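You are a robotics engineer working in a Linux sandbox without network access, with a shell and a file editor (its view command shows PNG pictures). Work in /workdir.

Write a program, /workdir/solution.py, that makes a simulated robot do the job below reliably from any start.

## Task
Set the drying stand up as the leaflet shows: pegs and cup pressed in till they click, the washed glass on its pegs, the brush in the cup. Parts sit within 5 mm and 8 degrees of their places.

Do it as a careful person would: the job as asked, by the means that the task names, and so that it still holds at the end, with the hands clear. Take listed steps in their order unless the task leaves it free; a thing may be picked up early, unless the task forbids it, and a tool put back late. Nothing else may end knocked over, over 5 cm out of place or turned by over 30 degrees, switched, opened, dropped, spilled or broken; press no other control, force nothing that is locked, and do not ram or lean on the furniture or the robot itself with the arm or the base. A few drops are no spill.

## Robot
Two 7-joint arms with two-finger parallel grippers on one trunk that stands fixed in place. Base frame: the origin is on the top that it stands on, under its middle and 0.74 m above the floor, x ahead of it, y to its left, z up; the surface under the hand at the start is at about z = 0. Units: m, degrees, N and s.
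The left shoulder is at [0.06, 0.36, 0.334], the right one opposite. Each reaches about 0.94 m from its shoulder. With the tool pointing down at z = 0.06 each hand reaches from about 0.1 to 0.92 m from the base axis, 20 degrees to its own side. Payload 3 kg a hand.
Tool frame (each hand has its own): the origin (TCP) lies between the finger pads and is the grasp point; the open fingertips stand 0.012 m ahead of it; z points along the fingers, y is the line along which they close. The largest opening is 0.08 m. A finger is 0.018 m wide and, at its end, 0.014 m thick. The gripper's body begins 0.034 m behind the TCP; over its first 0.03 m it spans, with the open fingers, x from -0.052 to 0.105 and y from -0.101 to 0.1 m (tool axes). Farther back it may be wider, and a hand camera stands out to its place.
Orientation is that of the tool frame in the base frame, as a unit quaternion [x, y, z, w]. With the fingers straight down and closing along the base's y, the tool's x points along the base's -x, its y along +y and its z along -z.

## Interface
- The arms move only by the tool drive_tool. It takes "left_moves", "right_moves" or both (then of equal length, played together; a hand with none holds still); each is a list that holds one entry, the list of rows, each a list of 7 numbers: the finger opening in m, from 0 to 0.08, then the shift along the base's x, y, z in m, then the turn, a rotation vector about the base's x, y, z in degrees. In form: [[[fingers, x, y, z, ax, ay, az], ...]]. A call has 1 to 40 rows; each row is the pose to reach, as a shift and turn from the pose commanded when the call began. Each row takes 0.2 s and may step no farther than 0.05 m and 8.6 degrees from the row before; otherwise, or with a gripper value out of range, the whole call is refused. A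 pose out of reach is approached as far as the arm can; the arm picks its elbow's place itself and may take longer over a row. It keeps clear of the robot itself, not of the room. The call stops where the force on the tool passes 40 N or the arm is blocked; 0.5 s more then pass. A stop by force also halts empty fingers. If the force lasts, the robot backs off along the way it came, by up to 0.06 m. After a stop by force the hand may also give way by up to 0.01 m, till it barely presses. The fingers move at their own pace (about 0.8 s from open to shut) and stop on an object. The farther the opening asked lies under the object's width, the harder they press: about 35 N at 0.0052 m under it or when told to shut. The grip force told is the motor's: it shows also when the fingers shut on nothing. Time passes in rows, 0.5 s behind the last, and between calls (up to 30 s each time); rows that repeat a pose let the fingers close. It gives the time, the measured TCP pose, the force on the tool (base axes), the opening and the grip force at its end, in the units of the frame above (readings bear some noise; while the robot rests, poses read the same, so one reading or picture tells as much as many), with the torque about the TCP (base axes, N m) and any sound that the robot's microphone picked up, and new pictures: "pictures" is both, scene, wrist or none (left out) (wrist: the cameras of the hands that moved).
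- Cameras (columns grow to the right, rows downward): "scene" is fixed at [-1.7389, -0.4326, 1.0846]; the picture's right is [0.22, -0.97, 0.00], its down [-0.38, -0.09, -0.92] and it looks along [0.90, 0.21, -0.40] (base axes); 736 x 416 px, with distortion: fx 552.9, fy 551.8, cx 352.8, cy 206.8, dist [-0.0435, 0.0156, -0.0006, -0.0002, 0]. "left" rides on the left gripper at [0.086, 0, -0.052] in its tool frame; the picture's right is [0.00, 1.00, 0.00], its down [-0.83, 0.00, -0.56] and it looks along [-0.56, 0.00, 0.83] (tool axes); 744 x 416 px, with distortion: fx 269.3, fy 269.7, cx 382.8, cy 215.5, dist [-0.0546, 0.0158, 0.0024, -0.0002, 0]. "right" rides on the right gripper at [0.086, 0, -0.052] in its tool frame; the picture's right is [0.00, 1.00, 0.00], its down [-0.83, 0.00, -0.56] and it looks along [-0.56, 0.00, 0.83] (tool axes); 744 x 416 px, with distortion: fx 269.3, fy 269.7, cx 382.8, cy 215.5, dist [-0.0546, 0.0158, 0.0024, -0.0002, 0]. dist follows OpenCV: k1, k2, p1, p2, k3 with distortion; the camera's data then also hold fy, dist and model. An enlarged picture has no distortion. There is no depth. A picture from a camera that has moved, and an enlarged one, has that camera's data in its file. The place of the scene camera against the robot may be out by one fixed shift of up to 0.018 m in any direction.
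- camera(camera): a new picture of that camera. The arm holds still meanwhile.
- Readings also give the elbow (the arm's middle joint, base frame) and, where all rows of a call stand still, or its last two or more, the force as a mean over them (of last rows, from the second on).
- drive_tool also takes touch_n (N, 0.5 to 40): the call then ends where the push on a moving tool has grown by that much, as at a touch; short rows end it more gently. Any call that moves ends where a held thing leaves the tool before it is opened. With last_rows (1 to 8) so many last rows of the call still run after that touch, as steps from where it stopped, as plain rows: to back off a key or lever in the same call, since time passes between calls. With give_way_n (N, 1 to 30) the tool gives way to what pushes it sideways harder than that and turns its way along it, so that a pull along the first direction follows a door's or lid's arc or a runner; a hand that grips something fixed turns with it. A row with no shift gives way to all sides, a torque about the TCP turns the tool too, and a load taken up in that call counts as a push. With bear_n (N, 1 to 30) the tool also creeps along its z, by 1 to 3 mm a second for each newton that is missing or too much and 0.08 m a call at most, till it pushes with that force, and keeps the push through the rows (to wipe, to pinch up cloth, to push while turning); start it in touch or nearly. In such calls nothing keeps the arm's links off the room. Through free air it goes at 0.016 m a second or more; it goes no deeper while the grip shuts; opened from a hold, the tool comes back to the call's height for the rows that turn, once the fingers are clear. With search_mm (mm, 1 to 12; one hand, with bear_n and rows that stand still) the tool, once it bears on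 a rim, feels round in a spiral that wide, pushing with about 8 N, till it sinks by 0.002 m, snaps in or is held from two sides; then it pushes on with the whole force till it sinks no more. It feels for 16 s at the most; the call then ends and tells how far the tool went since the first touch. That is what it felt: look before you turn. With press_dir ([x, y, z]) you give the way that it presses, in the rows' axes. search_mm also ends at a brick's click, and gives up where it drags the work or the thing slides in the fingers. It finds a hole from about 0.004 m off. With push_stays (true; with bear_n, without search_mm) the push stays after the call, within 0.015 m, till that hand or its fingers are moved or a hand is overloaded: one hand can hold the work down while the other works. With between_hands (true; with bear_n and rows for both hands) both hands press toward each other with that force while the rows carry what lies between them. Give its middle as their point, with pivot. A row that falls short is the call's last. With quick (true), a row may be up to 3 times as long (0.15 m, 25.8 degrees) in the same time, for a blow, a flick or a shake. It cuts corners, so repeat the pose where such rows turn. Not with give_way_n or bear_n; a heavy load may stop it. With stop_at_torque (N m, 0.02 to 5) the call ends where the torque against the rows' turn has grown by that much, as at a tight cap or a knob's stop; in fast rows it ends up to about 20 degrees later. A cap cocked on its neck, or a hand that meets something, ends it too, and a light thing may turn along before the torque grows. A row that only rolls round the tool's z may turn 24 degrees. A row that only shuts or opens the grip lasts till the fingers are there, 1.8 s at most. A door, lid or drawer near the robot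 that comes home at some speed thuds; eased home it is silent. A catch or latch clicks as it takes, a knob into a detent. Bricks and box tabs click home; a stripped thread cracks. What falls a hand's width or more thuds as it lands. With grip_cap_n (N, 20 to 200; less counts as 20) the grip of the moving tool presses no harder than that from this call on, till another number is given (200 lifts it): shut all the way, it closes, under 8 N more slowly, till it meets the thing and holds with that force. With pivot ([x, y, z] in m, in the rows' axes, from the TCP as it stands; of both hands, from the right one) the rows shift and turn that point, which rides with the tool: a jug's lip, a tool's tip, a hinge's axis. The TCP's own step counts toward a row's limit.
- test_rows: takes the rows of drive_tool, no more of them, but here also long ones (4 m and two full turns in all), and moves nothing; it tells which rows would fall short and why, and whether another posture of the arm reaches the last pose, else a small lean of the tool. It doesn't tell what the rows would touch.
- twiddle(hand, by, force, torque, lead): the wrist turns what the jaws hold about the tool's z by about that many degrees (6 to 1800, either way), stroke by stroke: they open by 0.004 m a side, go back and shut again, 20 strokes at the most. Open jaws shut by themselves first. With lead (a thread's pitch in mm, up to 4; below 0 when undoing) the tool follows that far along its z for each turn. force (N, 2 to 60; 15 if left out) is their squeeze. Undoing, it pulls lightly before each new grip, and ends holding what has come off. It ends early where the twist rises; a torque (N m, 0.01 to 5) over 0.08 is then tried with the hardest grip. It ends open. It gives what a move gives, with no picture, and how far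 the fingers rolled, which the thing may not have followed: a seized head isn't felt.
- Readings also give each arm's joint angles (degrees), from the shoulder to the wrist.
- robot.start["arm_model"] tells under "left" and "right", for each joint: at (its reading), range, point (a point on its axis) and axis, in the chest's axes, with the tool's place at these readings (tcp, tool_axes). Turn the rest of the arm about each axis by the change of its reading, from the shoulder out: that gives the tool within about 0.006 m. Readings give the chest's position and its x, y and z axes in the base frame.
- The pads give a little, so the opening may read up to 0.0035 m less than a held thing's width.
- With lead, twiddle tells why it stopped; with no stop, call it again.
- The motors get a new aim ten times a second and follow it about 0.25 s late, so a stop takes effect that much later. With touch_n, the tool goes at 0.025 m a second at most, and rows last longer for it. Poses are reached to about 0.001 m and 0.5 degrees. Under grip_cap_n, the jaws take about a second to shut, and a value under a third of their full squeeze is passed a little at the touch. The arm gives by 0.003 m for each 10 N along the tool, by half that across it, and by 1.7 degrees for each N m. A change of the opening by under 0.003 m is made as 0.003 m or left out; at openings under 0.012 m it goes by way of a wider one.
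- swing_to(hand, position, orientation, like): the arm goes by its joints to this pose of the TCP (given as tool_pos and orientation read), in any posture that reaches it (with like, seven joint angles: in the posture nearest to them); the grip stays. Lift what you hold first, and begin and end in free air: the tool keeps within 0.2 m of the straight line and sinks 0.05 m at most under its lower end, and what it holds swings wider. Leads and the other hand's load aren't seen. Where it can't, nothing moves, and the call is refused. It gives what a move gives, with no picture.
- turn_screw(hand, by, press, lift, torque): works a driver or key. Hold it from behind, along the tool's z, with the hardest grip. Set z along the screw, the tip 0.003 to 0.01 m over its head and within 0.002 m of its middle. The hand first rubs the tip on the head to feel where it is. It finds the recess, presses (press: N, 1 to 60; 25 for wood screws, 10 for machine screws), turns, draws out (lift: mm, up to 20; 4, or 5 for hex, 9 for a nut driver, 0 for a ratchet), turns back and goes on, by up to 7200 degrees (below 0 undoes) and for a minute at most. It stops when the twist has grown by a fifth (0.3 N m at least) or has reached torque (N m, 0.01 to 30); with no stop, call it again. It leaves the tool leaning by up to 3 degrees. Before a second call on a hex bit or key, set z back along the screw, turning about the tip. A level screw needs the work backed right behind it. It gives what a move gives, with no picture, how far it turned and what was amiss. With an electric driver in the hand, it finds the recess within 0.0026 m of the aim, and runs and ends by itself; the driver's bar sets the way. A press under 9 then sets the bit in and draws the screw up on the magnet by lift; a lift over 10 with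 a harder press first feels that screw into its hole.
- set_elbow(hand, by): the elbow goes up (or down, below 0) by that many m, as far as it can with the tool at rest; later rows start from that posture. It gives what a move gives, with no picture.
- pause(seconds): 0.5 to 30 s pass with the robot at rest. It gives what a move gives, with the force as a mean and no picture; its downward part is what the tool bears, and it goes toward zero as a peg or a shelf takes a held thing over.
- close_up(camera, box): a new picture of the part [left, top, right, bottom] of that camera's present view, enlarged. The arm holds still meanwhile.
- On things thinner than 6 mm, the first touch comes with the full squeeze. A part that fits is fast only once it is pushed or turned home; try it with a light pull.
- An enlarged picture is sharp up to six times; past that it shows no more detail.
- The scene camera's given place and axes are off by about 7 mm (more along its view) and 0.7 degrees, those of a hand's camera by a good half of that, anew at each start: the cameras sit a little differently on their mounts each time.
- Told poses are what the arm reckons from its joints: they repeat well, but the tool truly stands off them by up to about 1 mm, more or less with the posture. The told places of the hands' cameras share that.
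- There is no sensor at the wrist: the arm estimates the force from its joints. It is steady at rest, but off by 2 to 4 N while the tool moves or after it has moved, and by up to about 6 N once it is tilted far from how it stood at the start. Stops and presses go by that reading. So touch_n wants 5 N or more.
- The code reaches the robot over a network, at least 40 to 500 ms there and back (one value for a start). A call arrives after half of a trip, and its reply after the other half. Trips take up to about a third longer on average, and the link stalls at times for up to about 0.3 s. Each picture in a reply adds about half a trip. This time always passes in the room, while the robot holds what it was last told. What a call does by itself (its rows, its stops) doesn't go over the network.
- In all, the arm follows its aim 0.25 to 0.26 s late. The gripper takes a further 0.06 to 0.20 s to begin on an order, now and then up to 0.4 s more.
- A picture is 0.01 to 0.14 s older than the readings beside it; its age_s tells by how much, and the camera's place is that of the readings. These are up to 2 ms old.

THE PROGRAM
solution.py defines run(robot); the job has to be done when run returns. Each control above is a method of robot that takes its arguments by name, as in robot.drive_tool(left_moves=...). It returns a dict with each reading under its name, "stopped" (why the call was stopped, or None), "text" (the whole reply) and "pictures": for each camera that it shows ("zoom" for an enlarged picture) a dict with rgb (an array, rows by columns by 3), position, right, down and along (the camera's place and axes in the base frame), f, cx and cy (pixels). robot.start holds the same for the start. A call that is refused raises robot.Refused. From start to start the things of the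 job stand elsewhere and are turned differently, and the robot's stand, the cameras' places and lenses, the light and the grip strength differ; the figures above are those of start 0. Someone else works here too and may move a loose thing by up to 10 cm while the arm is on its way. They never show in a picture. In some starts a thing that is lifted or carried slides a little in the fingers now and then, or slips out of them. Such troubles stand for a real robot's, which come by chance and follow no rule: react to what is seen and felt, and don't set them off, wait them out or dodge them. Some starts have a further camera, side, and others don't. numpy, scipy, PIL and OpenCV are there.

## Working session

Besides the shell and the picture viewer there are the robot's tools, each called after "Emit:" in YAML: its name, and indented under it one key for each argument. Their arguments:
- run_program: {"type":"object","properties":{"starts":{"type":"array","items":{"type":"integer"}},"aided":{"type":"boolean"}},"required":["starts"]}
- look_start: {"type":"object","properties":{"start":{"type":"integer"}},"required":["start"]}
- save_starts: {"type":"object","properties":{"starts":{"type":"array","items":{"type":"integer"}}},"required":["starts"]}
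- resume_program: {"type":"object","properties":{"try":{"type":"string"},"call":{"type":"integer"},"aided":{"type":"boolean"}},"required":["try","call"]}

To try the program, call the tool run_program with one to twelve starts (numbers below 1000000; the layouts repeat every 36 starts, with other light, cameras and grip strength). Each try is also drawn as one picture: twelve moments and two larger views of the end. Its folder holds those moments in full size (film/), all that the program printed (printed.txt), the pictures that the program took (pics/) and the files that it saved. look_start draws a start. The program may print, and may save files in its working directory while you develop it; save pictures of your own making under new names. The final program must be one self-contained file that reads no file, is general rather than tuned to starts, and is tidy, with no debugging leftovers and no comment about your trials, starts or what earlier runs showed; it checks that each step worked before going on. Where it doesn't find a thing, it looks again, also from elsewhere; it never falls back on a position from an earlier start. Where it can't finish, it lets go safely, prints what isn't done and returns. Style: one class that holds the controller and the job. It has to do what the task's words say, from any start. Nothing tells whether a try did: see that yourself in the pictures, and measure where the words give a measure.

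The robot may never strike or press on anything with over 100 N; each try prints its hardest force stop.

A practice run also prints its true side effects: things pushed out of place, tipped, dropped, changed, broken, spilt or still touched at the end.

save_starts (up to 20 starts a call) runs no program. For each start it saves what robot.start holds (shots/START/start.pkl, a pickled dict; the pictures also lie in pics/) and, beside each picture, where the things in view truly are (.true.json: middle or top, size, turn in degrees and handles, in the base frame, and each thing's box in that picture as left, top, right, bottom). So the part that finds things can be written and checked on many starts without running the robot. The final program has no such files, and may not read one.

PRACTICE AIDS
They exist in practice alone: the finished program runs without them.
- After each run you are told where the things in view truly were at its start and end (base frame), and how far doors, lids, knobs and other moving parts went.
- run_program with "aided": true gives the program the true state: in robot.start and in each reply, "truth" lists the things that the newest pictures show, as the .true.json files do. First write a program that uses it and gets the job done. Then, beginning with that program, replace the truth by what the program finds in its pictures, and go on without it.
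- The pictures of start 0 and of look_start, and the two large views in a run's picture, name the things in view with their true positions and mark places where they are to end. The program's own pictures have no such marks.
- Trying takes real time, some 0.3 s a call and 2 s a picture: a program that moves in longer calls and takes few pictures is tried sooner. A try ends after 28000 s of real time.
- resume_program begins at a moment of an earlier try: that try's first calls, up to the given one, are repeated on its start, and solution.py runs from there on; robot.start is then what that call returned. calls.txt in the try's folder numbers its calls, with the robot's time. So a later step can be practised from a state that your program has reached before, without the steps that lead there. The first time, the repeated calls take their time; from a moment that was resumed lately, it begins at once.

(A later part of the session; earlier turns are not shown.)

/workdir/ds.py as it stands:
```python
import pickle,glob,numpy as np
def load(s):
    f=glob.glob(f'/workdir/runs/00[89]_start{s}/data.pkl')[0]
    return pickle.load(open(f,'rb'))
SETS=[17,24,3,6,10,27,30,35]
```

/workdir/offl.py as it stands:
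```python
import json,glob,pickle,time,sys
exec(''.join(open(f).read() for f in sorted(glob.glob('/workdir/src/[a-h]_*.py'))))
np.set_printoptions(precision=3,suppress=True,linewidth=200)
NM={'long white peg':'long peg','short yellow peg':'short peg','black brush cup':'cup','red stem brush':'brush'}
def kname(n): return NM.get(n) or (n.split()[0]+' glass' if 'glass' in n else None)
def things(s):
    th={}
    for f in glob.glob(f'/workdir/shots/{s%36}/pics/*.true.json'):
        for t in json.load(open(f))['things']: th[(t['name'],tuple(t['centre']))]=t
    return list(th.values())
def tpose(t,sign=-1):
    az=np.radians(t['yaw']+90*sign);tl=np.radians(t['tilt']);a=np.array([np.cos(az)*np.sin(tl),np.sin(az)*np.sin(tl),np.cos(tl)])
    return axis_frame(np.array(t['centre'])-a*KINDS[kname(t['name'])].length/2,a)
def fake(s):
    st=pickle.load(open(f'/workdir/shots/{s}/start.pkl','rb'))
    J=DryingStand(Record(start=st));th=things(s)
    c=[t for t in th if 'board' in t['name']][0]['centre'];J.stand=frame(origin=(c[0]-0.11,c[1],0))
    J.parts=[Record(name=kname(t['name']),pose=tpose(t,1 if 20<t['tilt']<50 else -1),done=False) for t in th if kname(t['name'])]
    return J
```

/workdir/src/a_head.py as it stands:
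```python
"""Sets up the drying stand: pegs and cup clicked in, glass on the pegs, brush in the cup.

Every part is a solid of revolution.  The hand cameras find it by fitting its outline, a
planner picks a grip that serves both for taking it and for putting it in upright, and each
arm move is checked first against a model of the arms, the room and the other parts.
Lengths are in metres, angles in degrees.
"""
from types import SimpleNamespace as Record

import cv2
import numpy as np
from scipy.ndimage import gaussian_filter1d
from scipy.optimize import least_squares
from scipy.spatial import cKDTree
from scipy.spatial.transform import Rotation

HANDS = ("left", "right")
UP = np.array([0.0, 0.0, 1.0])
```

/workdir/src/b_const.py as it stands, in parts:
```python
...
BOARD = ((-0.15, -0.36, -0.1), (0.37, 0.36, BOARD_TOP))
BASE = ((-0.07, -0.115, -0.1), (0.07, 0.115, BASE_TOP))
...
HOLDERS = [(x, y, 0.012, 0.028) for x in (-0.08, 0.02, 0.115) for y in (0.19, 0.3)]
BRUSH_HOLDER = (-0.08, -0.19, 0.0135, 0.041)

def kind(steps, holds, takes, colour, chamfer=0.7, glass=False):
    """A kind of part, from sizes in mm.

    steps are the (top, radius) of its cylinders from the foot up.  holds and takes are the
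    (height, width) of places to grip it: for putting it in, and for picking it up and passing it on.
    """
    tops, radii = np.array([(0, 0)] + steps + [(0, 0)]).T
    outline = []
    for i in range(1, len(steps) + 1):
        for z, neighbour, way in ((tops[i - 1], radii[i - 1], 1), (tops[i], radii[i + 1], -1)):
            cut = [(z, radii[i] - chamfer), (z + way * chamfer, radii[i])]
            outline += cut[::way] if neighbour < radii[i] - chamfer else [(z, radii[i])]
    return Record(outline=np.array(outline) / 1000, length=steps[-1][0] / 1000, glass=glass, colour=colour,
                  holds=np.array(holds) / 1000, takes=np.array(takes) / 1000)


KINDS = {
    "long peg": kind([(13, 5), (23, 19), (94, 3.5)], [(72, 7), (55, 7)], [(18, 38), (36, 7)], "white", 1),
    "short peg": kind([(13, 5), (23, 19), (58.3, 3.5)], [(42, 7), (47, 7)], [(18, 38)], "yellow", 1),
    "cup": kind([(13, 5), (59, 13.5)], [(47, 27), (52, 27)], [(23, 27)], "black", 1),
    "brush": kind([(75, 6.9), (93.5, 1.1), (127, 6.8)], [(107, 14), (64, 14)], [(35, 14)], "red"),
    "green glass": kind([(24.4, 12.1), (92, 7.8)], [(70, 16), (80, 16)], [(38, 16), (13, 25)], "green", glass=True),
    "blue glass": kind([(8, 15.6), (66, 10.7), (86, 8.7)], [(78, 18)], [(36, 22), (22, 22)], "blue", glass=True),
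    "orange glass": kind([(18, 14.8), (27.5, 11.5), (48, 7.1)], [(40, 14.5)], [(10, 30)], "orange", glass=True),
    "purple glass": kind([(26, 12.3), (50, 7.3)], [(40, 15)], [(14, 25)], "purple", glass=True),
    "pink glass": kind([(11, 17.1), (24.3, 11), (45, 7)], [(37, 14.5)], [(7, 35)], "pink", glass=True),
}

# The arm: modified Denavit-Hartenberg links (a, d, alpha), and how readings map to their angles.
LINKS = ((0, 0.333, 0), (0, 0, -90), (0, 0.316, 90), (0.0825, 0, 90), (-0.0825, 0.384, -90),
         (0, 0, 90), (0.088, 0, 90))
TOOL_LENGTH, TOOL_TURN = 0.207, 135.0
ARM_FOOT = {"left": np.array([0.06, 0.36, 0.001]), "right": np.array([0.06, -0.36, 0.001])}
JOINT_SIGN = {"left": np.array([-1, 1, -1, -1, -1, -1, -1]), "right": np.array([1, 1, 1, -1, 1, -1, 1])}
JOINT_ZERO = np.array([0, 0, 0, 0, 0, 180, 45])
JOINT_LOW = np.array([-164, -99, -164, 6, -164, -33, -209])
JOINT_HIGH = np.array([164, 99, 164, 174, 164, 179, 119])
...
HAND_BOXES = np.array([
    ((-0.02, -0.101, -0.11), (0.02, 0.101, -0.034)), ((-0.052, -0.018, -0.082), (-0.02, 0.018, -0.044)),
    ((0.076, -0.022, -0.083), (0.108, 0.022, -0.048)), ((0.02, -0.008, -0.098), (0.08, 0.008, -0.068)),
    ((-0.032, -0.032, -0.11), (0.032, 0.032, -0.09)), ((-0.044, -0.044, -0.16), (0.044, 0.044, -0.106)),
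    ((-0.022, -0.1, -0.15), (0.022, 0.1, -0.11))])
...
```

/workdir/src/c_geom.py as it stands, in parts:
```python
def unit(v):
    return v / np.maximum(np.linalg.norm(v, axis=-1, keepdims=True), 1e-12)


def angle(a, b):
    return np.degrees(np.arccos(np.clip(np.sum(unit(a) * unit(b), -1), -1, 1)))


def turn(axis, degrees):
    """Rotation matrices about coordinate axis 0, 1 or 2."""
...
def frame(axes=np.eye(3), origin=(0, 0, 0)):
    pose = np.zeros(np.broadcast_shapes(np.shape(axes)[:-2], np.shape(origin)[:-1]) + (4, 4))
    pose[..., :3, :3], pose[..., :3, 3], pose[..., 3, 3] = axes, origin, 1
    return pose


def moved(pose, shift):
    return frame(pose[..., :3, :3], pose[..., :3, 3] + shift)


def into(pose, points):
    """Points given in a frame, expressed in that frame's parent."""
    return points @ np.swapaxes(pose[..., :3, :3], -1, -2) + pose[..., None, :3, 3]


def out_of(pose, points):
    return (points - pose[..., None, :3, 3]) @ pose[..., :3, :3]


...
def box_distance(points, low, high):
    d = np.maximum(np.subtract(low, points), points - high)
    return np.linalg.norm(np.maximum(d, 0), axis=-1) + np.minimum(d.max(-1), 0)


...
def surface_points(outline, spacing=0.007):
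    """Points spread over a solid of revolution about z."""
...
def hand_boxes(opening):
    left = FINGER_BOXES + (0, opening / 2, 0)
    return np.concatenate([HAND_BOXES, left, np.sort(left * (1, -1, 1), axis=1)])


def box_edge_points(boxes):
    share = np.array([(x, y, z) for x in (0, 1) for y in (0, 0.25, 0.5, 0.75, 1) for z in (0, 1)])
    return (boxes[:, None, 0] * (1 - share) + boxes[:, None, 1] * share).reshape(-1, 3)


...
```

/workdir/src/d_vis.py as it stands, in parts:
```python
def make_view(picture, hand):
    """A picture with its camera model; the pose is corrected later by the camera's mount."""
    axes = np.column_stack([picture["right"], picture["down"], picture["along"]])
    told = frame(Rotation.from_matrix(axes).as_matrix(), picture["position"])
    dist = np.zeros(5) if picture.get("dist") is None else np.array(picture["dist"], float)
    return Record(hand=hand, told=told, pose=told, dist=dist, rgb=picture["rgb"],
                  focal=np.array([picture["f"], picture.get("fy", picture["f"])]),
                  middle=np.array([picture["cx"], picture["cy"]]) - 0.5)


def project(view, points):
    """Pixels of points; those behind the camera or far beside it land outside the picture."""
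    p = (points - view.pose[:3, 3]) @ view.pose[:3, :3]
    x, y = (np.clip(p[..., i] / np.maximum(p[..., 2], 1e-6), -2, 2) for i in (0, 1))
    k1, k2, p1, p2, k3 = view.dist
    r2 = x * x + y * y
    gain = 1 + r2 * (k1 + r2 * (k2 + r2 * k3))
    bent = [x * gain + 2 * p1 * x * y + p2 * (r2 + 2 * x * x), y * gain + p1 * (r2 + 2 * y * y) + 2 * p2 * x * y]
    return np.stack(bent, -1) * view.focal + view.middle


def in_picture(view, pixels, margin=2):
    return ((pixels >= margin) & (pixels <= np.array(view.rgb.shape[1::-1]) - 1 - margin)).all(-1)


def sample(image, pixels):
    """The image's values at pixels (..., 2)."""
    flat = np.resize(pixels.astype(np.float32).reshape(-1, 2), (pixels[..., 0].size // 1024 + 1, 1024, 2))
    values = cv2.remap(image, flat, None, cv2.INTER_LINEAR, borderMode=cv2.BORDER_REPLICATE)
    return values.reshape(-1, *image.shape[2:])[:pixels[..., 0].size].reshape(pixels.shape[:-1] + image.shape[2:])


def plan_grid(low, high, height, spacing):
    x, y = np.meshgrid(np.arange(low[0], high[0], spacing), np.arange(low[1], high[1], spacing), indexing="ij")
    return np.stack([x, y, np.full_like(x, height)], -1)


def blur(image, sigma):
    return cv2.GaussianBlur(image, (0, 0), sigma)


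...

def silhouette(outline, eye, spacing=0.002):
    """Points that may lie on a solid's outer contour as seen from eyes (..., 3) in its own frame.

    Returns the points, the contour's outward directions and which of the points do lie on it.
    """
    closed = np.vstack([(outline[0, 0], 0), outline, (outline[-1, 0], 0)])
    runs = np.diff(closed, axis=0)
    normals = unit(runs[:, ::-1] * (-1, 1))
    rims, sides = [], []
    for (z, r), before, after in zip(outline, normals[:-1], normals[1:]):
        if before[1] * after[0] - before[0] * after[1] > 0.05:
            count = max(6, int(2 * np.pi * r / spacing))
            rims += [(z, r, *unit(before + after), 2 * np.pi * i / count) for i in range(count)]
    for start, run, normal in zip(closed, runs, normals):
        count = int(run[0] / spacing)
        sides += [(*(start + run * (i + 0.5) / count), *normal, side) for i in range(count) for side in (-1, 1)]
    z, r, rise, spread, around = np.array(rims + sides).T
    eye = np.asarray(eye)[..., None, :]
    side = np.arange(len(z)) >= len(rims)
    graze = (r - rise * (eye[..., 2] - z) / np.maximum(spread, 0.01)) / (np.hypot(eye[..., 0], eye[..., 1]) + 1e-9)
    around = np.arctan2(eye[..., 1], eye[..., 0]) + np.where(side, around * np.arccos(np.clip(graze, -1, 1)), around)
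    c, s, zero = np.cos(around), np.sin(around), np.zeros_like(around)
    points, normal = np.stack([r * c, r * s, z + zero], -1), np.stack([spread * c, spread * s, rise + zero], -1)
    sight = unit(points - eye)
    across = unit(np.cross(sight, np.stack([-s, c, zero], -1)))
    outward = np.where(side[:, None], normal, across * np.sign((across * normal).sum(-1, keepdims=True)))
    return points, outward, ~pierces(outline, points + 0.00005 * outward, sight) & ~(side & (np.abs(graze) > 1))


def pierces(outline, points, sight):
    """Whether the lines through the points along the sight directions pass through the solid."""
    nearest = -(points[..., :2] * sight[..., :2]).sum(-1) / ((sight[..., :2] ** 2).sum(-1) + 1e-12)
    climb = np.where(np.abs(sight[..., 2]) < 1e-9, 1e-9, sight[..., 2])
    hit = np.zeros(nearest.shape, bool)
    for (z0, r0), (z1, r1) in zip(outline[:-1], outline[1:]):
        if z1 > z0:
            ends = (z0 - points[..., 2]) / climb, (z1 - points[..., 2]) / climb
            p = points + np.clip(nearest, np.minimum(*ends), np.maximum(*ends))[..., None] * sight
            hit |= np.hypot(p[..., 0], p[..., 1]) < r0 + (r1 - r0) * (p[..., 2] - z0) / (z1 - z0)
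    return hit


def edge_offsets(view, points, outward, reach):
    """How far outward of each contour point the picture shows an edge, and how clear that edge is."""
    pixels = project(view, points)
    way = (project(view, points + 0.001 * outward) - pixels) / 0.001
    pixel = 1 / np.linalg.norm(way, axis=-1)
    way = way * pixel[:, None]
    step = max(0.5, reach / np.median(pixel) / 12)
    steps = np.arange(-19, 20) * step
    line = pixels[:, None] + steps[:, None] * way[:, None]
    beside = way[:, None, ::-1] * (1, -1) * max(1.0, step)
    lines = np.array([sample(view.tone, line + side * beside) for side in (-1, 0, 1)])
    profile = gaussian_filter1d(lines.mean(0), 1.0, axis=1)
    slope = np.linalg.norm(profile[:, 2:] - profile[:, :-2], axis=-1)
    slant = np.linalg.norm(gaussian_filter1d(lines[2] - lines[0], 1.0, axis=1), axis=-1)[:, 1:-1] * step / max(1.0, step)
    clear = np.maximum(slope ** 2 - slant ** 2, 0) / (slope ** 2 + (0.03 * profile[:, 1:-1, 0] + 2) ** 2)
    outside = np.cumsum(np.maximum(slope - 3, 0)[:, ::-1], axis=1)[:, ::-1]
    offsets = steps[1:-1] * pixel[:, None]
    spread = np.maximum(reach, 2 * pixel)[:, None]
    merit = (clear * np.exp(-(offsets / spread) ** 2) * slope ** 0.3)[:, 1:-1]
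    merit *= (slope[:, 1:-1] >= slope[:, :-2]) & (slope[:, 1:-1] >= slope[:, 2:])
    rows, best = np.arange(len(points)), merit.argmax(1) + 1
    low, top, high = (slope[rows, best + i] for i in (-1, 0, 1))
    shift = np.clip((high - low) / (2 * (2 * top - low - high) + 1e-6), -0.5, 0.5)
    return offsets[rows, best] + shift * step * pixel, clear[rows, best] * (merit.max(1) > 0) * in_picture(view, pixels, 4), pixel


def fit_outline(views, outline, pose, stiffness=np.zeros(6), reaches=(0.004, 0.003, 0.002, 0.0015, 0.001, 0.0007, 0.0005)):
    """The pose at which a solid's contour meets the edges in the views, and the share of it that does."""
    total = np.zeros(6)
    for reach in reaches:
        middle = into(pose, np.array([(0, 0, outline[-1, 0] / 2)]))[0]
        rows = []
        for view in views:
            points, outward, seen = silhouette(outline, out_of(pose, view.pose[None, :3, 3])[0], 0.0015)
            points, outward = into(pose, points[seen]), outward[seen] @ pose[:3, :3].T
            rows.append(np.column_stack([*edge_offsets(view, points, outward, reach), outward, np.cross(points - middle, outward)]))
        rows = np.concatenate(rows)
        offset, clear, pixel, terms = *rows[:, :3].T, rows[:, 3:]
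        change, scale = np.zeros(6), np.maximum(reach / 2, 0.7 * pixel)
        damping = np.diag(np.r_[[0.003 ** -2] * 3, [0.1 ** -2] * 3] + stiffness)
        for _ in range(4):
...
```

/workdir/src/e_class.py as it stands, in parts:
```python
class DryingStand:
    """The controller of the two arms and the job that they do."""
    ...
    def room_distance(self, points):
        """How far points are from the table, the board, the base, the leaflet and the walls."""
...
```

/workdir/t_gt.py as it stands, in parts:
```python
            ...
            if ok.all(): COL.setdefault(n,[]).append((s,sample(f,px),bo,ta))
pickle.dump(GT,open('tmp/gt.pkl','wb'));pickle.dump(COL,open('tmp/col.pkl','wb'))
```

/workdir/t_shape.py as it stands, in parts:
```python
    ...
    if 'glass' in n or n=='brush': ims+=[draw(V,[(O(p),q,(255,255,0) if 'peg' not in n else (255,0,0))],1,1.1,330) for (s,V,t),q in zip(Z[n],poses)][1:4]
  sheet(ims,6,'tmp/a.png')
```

```bash
cd /workdir && python3 - <<'E'
s=open('src/d_vis.py').read()
head=s[:s.index('def silhouette')]
head=head.replace('''def project(view, points):''','''def develop(view, gains):
    """Adds the white-balanced brightness and colour planes and a map of the edges' directions."""
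    view.tone = np.float32(view.rgb * gains @ OPPONENTS.T)
    smooth = blur(view.tone, 0.7)
    across, down = (cv2.Sobel(smooth, -1, dx, 1 - dx, scale=1 / 8) for dx in (1, 0))
    energy = (across ** 2 + down ** 2).sum(-1) + (0.015 * smooth[..., 0] + 1) ** 2
    view.edges = np.dstack([(across ** 2 - down ** 2).sum(-1), 2 * (across * down).sum(-1)]) / energy[..., None]
    view.cues = {}


def ramp(value, low, high):
    return np.clip((value - low) / (high - low), 0, 1)


def colour_cue(view, colour):
    """How much each pixel looks like a part of that colour, from 0 to 1."""
    if colour not in view.cues:
        light, red, yellow = blur(view.tone, 0.8).transpose(2, 0, 1)
        level = np.median(light[::4, ::4])
        strength = np.hypot(red, yellow) / (light + 0.1 * level)
        if colour == "black":
            cue = ramp(light / level, 0.68, 0.48) * ramp(strength, 0.3, 0.2)
        elif colour == "white":
            size = int(0.0065 * view.focal[0] / max(view.pose[2, 3], 0.1)) * 2 + 3
            ridge = cv2.morphologyEx(light, cv2.MORPH_TOPHAT, np.ones((size, size), np.uint8))
            cue = ramp(ridge / (light + 1), 0.02, 0.1) * ramp(strength, 0.15, 0.09) * ramp(light / level, 0.6, 0.8)
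        else:
            hue, spread, weak, strong, glaring = COLOURS[colour]
            off = np.abs((np.degrees(np.arctan2(red, yellow)) - hue + 180) % 360 - 180)
            cue = ramp(off, spread + 5, spread - 3) * ramp(strength, weak, strong) * ramp(strength, glaring + 0.1, glaring)
        view.cues[colour] = np.float32(cue * view.free)
    return view.cues[colour]


def project(view, points):''')
head=head.replace('''def in_picture(view, pixels, margin=2):
    return ((pixels >= margin) & (pixels <= np.array(view.rgb.shape[1::-1]) - 1 - margin)).all(-1)
''','''def in_picture(view, pixels, margin=2):
    """Whether pixels lie inside the picture and are not hidden by the camera's own hand."""
    inside = ((pixels >= margin) & (pixels <= np.array(view.rgb.shape[1::-1]) - 1 - margin)).all(-1)
    return inside & (sample(view.free, pixels) > 0.5)
''')
head=head.replace('''dist=dist, rgb=picture["rgb"],
''','''dist=dist, rgb=picture["rgb"],
                  free=np.ones(picture["rgb"].shape[:2], np.float32),
''')
tail='''def hide(view, pose, boxes):
    """Marks the pixels that boxes in the given frame cover."""
    for box in boxes:
        pixels = project(view, into(pose, box_edge_points(box[None] + [[-0.001], [0.001]])))
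        cv2.fillConvexPoly(view.free, cv2.convexHull(np.int32(pixels)), 0)


@lru_cache
def contour_marks(name, spacing):
    """Places on a part's rims and sides that can show as contour: z, radius, normal, angle and whether on a side."""
    outline = KINDS[name].outline
    closed = np.vstack([(outline[0, 0], 0), outline, (outline[-1, 0], 0)])
    runs = np.diff(closed, axis=0)
    normals = unit(runs[:, ::-1] * (-1, 1))
    marks = []
    for (z, r), before, after in zip(outline, normals[:-1], normals[1:]):
        if before[1] * after[0] - before[0] * after[1] > 0.05:
            count = max(6, int(2 * np.pi * r / spacing))
            marks += [(z, r, *unit(before + after), 2 * np.pi * i / count, 0) for i in range(count)]
    for start, run, normal in zip(closed, runs, normals):
        count = int(run[0] / spacing)
        marks += [(*(start + run * (i + 0.5) / count), *normal, way, 1) for i in range(count) for way in (-1, 1)]
    return np.array(marks).T


def contour(view, name, pose, spacing):
    """Points that may lie on a part's outer contour at poses (..., 4, 4), their outward directions, and which do."""
    z, r, rise, spread, around, side = contour_marks(name, spacing)
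    eye = out_of(pose, view.pose[None, :3, 3])
    graze = side * r / (np.hypot(eye[..., 0], eye[..., 1]) + 1e-9)
    around = np.arctan2(eye[..., 1], eye[..., 0]) + np.where(side, around * np.arccos(np.minimum(graze, 1)), around)
    c, s, zero = np.cos(around), np.sin(around), np.zeros_like(around)
    points, normal = np.stack([r * c, r * s, z + zero], -1), np.stack([spread * c, spread * s, rise + zero], -1)
    sight = unit(points - eye)
    across = unit(np.cross(sight, np.stack([-s, c, zero], -1)))
    outward = np.where(side[:, None], normal, across * np.sign((across * normal).sum(-1, keepdims=True)))
    shown = ~pierces(KINDS[name].outline, points + 0.00005 * outward, sight) & (graze < 1)
    return into(pose, points), outward @ np.swapaxes(pose[..., :3, :3], -1, -2), shown


'''+s[s.index('def pierces'):s.index('def edge_offsets')]+'''def edge_offsets(view, points, outward, reach):
    """How far outward of each contour point the picture shows an edge, how clear it is, and a pixel's size there."""
    pixels = project(view, points)
    way = (project(view, points + 0.001 * outward) - pixels) / 0.001
    pixel = 1 / np.linalg.norm(way, axis=-1)
    way = way * pixel[:, None]
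    step = max(0.5, reach / np.median(pixel) / 12)
    steps, aside = np.arange(-19, 20) * step, max(1.0, step)
    line = pixels[:, None] + steps[:, None] * way[:, None]
    beside = way[:, None, ::-1] * (aside, -aside)
    lines = gaussian_filter1d(sample(view.tone, np.array([line - beside, line, line + beside])), 1.0, axis=2)
    profile = lines.mean(0)
    slope = np.linalg.norm(profile[:, 2:] - profile[:, :-2], axis=-1)
    slant = np.linalg.norm(lines[2] - lines[0], axis=-1)[:, 1:-1] * step / aside
    clear = np.maximum(slope ** 2 - slant ** 2, 0) / (slope ** 2 + (0.02 * profile[:, 1:-1, 0] + 1.5) ** 2)
    offsets = steps[1:-1] * pixel[:, None]
    merit = (clear * np.exp(-(offsets / np.maximum(reach, 2 * pixel)[:, None]) ** 2) * slope ** 0.3)[:, 1:-1]
    merit *= (slope[:, 1:-1] >= slope[:, :-2]) & (slope[:, 1:-1] >= slope[:, 2:])
    rows, best = np.arange(len(points)), merit.argmax(1) + 1
    low, top, high = (slope[rows, best + i] for i in (-1, 0, 1))
    shift = np.clip((high - low) / (2 * (2 * top - low - high) + 1e-6), -0.5, 0.5)
    return offsets[rows, best] + shift * step * pixel, clear[rows, best] * (merit.max(1) > 0), pixel


def middle_of(name, pose):
    return pose[..., :3, 3] + pose[..., :3, 2] * KINDS[name].length / 2


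def fit_part(views, name, pose, reach=0.004, give=(0.02,) * 3 + (0.5,) * 3, axes=np.eye(3)):
    """The pose near the given one at which a part's contour meets the edges in the views.

    give tells how far its middle may be off along the axes, and how far it may be turned about them (radians).
    """
    basis = np.kron(np.eye(2), axes)
    stiffness = basis @ np.diag(10 * np.asarray(give, float) ** -2) @ basis.T
    damping = np.diag([0.002 ** -2] * 3 + [0.08 ** -2] * 3)
    total = np.zeros(6)
    for near in np.geomspace(reach, 0.0005, 7):
        middle, rows = middle_of(name, pose), []
        for view in views:
            points, outward, shown = contour(view, name, pose, 0.002)
            shown &= in_picture(view, project(view, points), 4)
            if shown.any():
                points, outward = points[shown], outward[shown]
                rows.append(np.column_stack([*edge_offsets(view, points, outward, near), outward, np.cross(points - middle, outward)]))
        if not rows:
            break
        rows = np.concatenate(rows)
        offset, clear, pixel, terms = *rows[:, :3].T, rows[:, 3:]
        change, scale = np.zeros(6), np.maximum(near / 2, 0.8 * pixel)
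        for _ in range(4):
            weighted = terms.T * clear / (1 + ((offset - terms @ change) / scale) ** 2) ** 2 / scale ** 2
            change = np.linalg.solve(weighted @ terms + damping + stiffness, weighted @ offset - stiffness @ total)
        total += change
        spin = Rotation.from_rotvec(change[3:]).as_matrix()
        pose = frame(spin @ pose[:3, :3], middle + change[:3] + spin @ (pose[:3, 3] - middle))
    return pose


def agreement(view, name, pose):
    """How well a view shows a part at that pose: the share of its contour in view, on an edge, and of its colour."""
    points, outward, shown = contour(view, name, pose, 0.002)
    seen = shown & in_picture(view, project(view, points), 4)
    if seen.sum() < 8:
        return np.zeros(3)
    offset, clear, pixel = edge_offsets(view, points[seen], outward[seen], 0.0005)
    inside = sample(colour_cue(view, KINDS[name].colour), project(view, points[seen] - 0.003 * outward[seen]))
    return np.array([seen.sum() / shown.sum(), np.mean(clear / (1 + (offset / np.maximum(0.0006, pixel)) ** 4)), inside.mean()])


def likeness(views, name, pose):
    """How well the views together show a part at that pose, from 0 to 1."""
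    seen, edged, coloured = np.array([agreement(view, name, pose) for view in views]).T
    weight = seen ** 2 / max((seen ** 2).sum(), 0.5)
    return (weight @ edged) * ramp(weight @ coloured, 0.05, 0.3)


def scan(view, name, poses, radius, count):
    """The few best matches among the poses, each tried at all level shifts up to the radius."""
    middle = middle_of(name, poses).mean(0)
    shifts = plan_grid((-radius, -radius), (radius, radius), 0, 0.0035).reshape(-1, 3)
    shifts = shifts[np.linalg.norm(shifts, axis=1) < radius]
    slides = project(view, middle + shifts) - project(view, middle)
    soft = 0.0016 * view.focal[0] / np.linalg.norm(middle - view.pose[:3, 3])
    edges = blur(view.edges * view.free[..., None], soft)
    cue = blur(colour_cue(view, KINDS[name].colour), soft)
    found = []
    for pose, points, outward, shown in zip(poses, *contour(view, name, poses, 0.005)):
        pixels = project(view, points[shown])
        way = project(view, points[shown] + 0.003 * outward[shown]) - pixels
        double = 2 * np.arctan2(way[:, 1], way[:, 0])
        at = pixels + slides[:, None]
        edged = sample(edges, at).reshape(len(at), -1) @ np.column_stack([np.cos(double), np.sin(double)]).ravel()
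        score = (edged + 0.6 * (sample(cue, at - way) - sample(cue, at + way)).sum(1)) / len(pixels)
        found.append((score.max(), moved(pose, shifts[score.argmax()])))
    best = []
    for _, pose in sorted(found, key=lambda match: -match[0]):
        if all(angle(pose[:3, 2], other[:3, 2]) > 20 or np.linalg.norm(pose[:3, 3] - other[:3, 3]) > 0.02 for other in best):
            best.append(pose)
        if len(best) == count:
            break
    return best
'''
open('src/d_vis.py','w').write(head+tail)
s=open('src/b_const.py').read()
s=s.replace('''def kind(steps, holds, takes, colour, chamfer=0.7, glass=False):''','''def kind(colour, steps, holds, takes, tilts, chamfer=0.7):''')
s=s.replace('''passing it on.
''','''passing it on.
    tilts are the angles from upright at which it can come to rest.
''')
s=s.replace("glass=glass, colour=colour,","colour=colour, tilts=tilts,")
a=s.index('KINDS = {');b=s.index('# The arm: modified')
s=s[:a]+'''KINDS = {
    "long peg": kind("white", [(13, 5), (23, 19), (94, 3.5)], [(72, 7), (55, 7)], [(18, 38), (36, 7)], (0, 43, 90, 102, 112), 1),
    "short peg": kind("yellow", [(13, 5), (23, 19), (58.3, 3.5)], [(42, 7), (47, 7)], [(18, 38)], (0, 43, 70, 90, 113), 1),
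    "cup": kind("black", [(13, 5), (59, 13.5)], [(47, 27), (52, 27)], [(23, 27)], (0, 65, 90, 108, 180), 1),
    "brush": kind("red", [(75, 6.9), (93.5, 1.1), (127, 6.8)], [(107, 14), (64, 14)], [(35, 14)], (0, 80, 90, 100)),
    "green glass": kind("green", [(24.4, 12.1), (92, 7.8)], [(70, 16), (80, 16)], [(38, 16), (13, 25)], (0, 25, 80, 94)),
    "blue glass": kind("blue", [(8, 15.6), (66, 10.7), (86, 8.7)], [(78, 18)], [(36, 22), (22, 22)], (0, 25, 80, 94)),
    "orange glass": kind("orange", [(18, 14.8), (27.5, 11.5), (48, 7.1)], [(40, 14.5)], [(10, 30)], (0, 25, 70, 90, 105)),
    "purple glass": kind("purple", [(26, 12.3), (50, 7.3)], [(40, 15)], [(14, 25)], (0, 25, 70, 90, 102)),
    "pink glass": kind("pink", [(11, 17.1), (24.3, 11), (45, 7)], [(37, 14.5)], [(7, 35)], (0, 25, 70, 90, 106)),
}

# Colours, once the board has its own: hue, spread of hue, and the strengths at which they begin, are sure and end.
BOARD_COLOUR = np.array([0.88, 1.0, 1.17])
OPPONENTS = np.array([(1 / 3, 1 / 3, 1 / 3), (0.866, -0.866, 0), (0.5, 0.5, -1)])
COLOURS = {"yellow": (10, 10, 0.3, 0.55, 2), "orange": (35, 10, 0.2, 0.45, 2), "red": (60, 10, 0.6, 0.8, 2),
           "pink": (88, 30, 0.08, 0.18, 0.6), "purple": (165, 19, 0.16, 0.28, 2), "blue": (193, 10, 0.35, 0.5, 2),
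           "green": (272, 38, 0.12, 0.24, 2)}

'''+s[b:]
open('src/b_const.py','w').write(s)
s=open('src/a_head.py').read()
s=s.replace("from types","from functools import lru_cache\nfrom types")
open('src/a_head.py','w').write(s)
E
cat > src/f_see.py <<'E'

    # ----- Seeing -----

    def resting_poses(self, name, place):
        """Poses of a part that rests with its middle over a place, at all its tilts and turns."""
        tilts, turns = np.array([(tilt, around) for tilt in KINDS[name].tilts
                                 for around in range(0, 360, 360 if tilt % 180 == 0 else 12)]).T
        poses = frame(turn(2, turns) @ turn(1, tilts))
        poses = moved(poses, np.r_[place[:2], 0] - middle_of(name, poses))
        points = out_of(self.stand, into(poses, surface_points(KINDS[name].outline, 0.01)))
        ground = np.max([(box_distance(points * (1, 1, 0), *box) < -0.004) * box[1][2] for box in (BOARD, BASE)], 0)
        return moved(poses, (ground - points[..., 2]).max(-1)[:, None] * UP)

    def rests(self, name, pose):
        """Whether a part at that pose would lie on something rather than hang in the air or stick in it."""
        points = into(pose, surface_points(KINDS[name].outline, 0.004))
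        gap = self.room_distance(points).min()
        return -0.016 < gap < 0.022

    def spots(self, views, name, middle, radius):
        """The places within a radius where the views show a part's colour, likeliest first, with their best views."""
        grid = plan_grid(middle - radius, middle + radius, 0.022, 0.003)
        local = out_of(self.stand, grid.reshape(-1, 3)).reshape(grid.shape)
        open_ground = (self.room_distance(grid + 0.02 * UP) > 0.005) & (np.abs(local[..., 1]) < 0.6) & (grid[..., 0] > -0.03)
        if name == "cup":
            open_ground &= box_distance(local, *BASE) > 0.008
            for x, y, r, _ in HOLDERS + [BRUSH_HOLDER]:
                open_ground &= np.hypot(local[..., 0] - x, local[..., 1] - y) > r + 0.005
        pixels = [project(view, grid) for view in views]
        seen = np.array([in_picture(view, at) for view, at in zip(views, pixels)])
        shown = np.array([blur(sample(colour_cue(view, KINDS[name].colour), at) * open_ground * sees, 3)
                          for view, at, sees in zip(views, pixels, seen)])
        votes = ((np.sqrt(shown) * seen).sum(0) / np.maximum(seen.sum(0), 1)) ** 2 * open_ground
        while votes.max() > 0.04:
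            i, j = np.unravel_index(votes.argmax(), votes.shape)
            distances = np.array([np.linalg.norm(view.pose[:3, 3] - grid[i, j]) for view in views])
            whole = [in_picture(view, project(view, grid[i, j] + 0.04 * np.vstack([np.eye(3), -np.eye(3)[:2]]))).mean() for view in views]
            yield grid[i, j], views[np.argmax(np.square(whole) * seen[:, i, j] / distances)]
            votes[np.linalg.norm(grid - grid[i, j], axis=-1) < 0.035] = 0

    def find(self, views, name, count=1, middle=None, radius=0.6):
        """The poses of up to that many parts of a kind that the views show, best first."""
        middle = self.stand[:3, 3] if middle is None else middle
        length, found = KINDS[name].length, []
        for place, view in islice(self.spots(views, name, middle, radius), 6 + 4 * count):
            if any(np.linalg.norm(middle_of(name, pose)[:2] - place[:2]) < length / 3 for score, pose in found if score > SURE):
                continue
            for pose in scan(view, name, self.resting_poses(name, place), 0.012 + 0.45 * length, 4):
                pose = fit_part([view], name, pose, 0.005, (0.02, 0.02, 0.005, 0.3, 0.3, 0.3))
                seeing = [v for v in views if in_picture(v, project(v, middle_of(name, pose)))]
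                if seeing:
                    pose = fit_part(seeing, name, pose, 0.005)
                    found.append((likeness(seeing, name, pose) * self.rests(name, pose), pose))
            found.sort(key=lambda match: -match[0])
            found = [match for i, match in enumerate(found) if not any(
                np.linalg.norm(middle_of(name, match[1]) - middle_of(name, pose)) < 0.025 for _, pose in found[:i])]
            if sum(score > SURE for score, _ in found) >= count:
                break
        return [match for match in found[:count] if match[0] > LIKELY]
E
sed -i 's/^from functools import lru_cache/from functools import lru_cache\nfrom itertools import islice/' src/a_head.py
sed -i 's/^# The arm: modified/LIKELY, SURE = 0.1, 0.5\n\n&/' src/b_const.py
cat > viz.py <<'E'
from offl import *
from ds import *
from PIL import Image
CAL=pickle.load(open('tmp/cal.pkl','rb'));COL=pickle.load(open('tmp/col.pkl','rb'))
def getview(s,v):
    V=make_view(v['pic'],v['hand']);V.pose=V.told@CAL[s][v['hand']];b=np.nanmean([x[2] for x in COL['board'] if x[:2]==(s,v['hand'])],0)
    develop(V,BOARD_COLOUR/b*b.mean());hide(V,v['tool'],hand_boxes(v['opening'])[len(HAND_BOXES):])
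    return V
def draw(V,items,sc=1,crop=None,size=None):
    im=cv2.resize(V.rgb,None,fx=sc,fy=sc,interpolation=cv2.INTER_CUBIC);allp=[]
    for name,pose,col in items:
        p,o,ok=contour(V,name,pose,0.0012 if sc*V.focal[0]>600 else 0.002)
        px=(project(V,p[ok])+0.5)*sc-0.5;allp.append(px)
        for q in px: cv2.circle(im,tuple(np.int32(np.clip(q,-9999,9999)*16)),10,col,-1,cv2.LINE_AA,4)
    if crop:
        a=np.concatenate(allp);c=(a.min(0)+a.max(0))/2;r=max(np.ptp(a,axis=0))/2*crop+4
        im=cv2.warpAffine(im,np.array([[1,0,r-c[0]],[0,1,r-c[1]]])*size/2/r,(size,size),flags=cv2.INTER_AREA if size<2*r else cv2.INTER_LINEAR)
    return im
def sheet(ims,cols,out):
    h=max(i.shape[0] for i in ims);w=max(i.shape[1] for i in ims);W=np.zeros((h*((len(ims)+cols-1)//cols),w*cols,3),np.uint8)
    for k,i in enumerate(ims): W[k//cols*h:k//cols*h+i.shape[0],k%cols*w:k%cols*w+i.shape[1]]=i
    Image.fromarray(W).save(out)
E
cat > t_find.py <<'E'
from viz import *
GT=pickle.load(open('tmp/gt.pkl','rb'))
for s in [int(a) for a in sys.argv[1:]] or SETS:
    d=load(s);J=DryingStand(Record(start={}));J.stand=CAL[s]['stand'];t0=time.time()
    VS=[getview(s,v) for v in d['views'] if v['tag'][:3] in('fir','sur') or v['tag'] in('cal0','cal1','cal2')];out=[]
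    for n in KINDS:
        G=[p for m,p in GT[s] if m==n];t=time.time();F=J.find(VS,n,len(G))
        for sc,p in F:
            g=min(G,key=lambda g:np.linalg.norm(g[:3,3]-p[:3,3]));e=np.linalg.norm(middle_of(n,g)-middle_of(n,p))*1000;a=angle(g[:3,2],p[:3,2])
            out.append(f'{n[:3]} {sc:.2f}'+(f' !!{e:.0f}mm {a:.0f}d gt{likeness(VS,n,g):.2f}' if e>2 or a>4 else ''))
        if len(F)<len(G): out.append(f'{n} MISSING {[round(likeness(VS,n,g),2) for g in G]}')
    print(s,round(time.time()-t0,1),' | '.join(out))
E
OPENBLAS_NUM_THREADS=1 python3 t_find.py
```

```text
17 22.3 lon 0.61 | lon 0.47 | sho 0.80 | sho 0.79 | sho 0.76 | cup 0.80 | bru 0.26 !!69mm 104d gt0.63 | gre 0.77 | blu 0.81 | ora 0.78 | pur 0.81 | pin 0.81
24 23.5 lon 0.71 | lon 0.71 | sho 0.77 | sho 0.76 | sho 0.68 | cup 0.80 | brush MISSING [np.float64(0.65)] | gre 0.71 | blu 0.75 | ora 0.78 | pur 0.75 | pin 0.81
3 19.0 lon 0.61 !!3mm 2d gt0.57 | lon 0.60 | sho 0.83 | sho 0.80 | sho 0.76 | cup 0.80 | bru 0.28 !!68mm 102d gt0.54 | gre 0.73 | blu 0.83 | ora 0.71 | pur 0.72 | pin 0.80
6 22.2 lon 0.72 | lon 0.45 | sho 0.75 | sho 0.75 | sho 0.72 | cup 0.88 | bru 0.29 !!68mm 102d gt0.63 | gre 0.79 | blu 0.76 | ora 0.78 | pur 0.72 | pin 0.67 !!2mm 30d gt0.17
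10 19.0 lon 0.59 | lon 0.44 !!468mm 148d gt0.59 | sho 0.86 | sho 0.83 | sho 0.78 | cup 0.84 | bru 0.27 !!68mm 102d gt0.66 | gre 0.68 | blu 0.77 | ora 0.82 | pur 0.81 | pin 0.79
27 15.1 lon 0.64 | lon 0.42 !!400mm 45d gt0.63 | sho 0.90 | sho 0.77 | sho 0.73 | cup 0.78 | bru 0.25 !!69mm 100d gt0.51 | gre 0.69 | blu 0.80 | ora 0.77 | pur 0.72 | pin 0.79
30 18.8 lon 0.70 | lon 0.40 !!215mm 128d gt0.71 | sho 0.81 | sho 0.81 | sho 0.77 | cup 0.89 | bru 0.61 | gre 0.73 | blu 0.79 | ora 0.80 | pur 0.73 | pin 0.75 !!2mm 1d gt0.72
35 14.6 lon 0.62 | lon 0.43 !!5mm 10d gt0.42 | sho 0.75 | sho 0.75 | sho 0.73 | cup 0.80 | bru 0.26 !!69mm 101d gt0.59 | gre 0.79 | blu 0.78 | ora 0.74 !!1mm 10d gt0.72 | pur 0.71 | pin 0.84
```

```bash
cd /workdir && cat > t_white.py <<'E'
from viz import *
GT=pickle.load(open('tmp/gt.pkl','rb'));ims=[]
for s in (10,27,30,35):
    d=load(s);J=DryingStand(Record(start={}));J.stand=CAL[s]['stand']
    VS=[getview(s,v) for v in d['views'] if v['tag'][:3] in('fir','sur') or v['tag'] in('cal0','cal1','cal2')]
    V=VS[2];n='long peg';F=J.find(VS,n,2)
    im=draw(V,[(n,p,(255,0,0)) for _,p in F]);c=np.uint8(np.dstack([colour_cue(V,'white')]*3)*255)
    for k,(pl,_) in enumerate(islice(J.spots(VS,n,J.stand[:3,3],0.6),20)): cv2.putText(c,str(k),tuple(np.int32(project(V,pl))),0,0.5,(255,80,0),1)
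    ims+=[im,c]
sheet(ims,2,'tmp/a.png')
E
OPENBLAS_NUM_THREADS=1 python3 t_white.py
```

```text
(no output)
```

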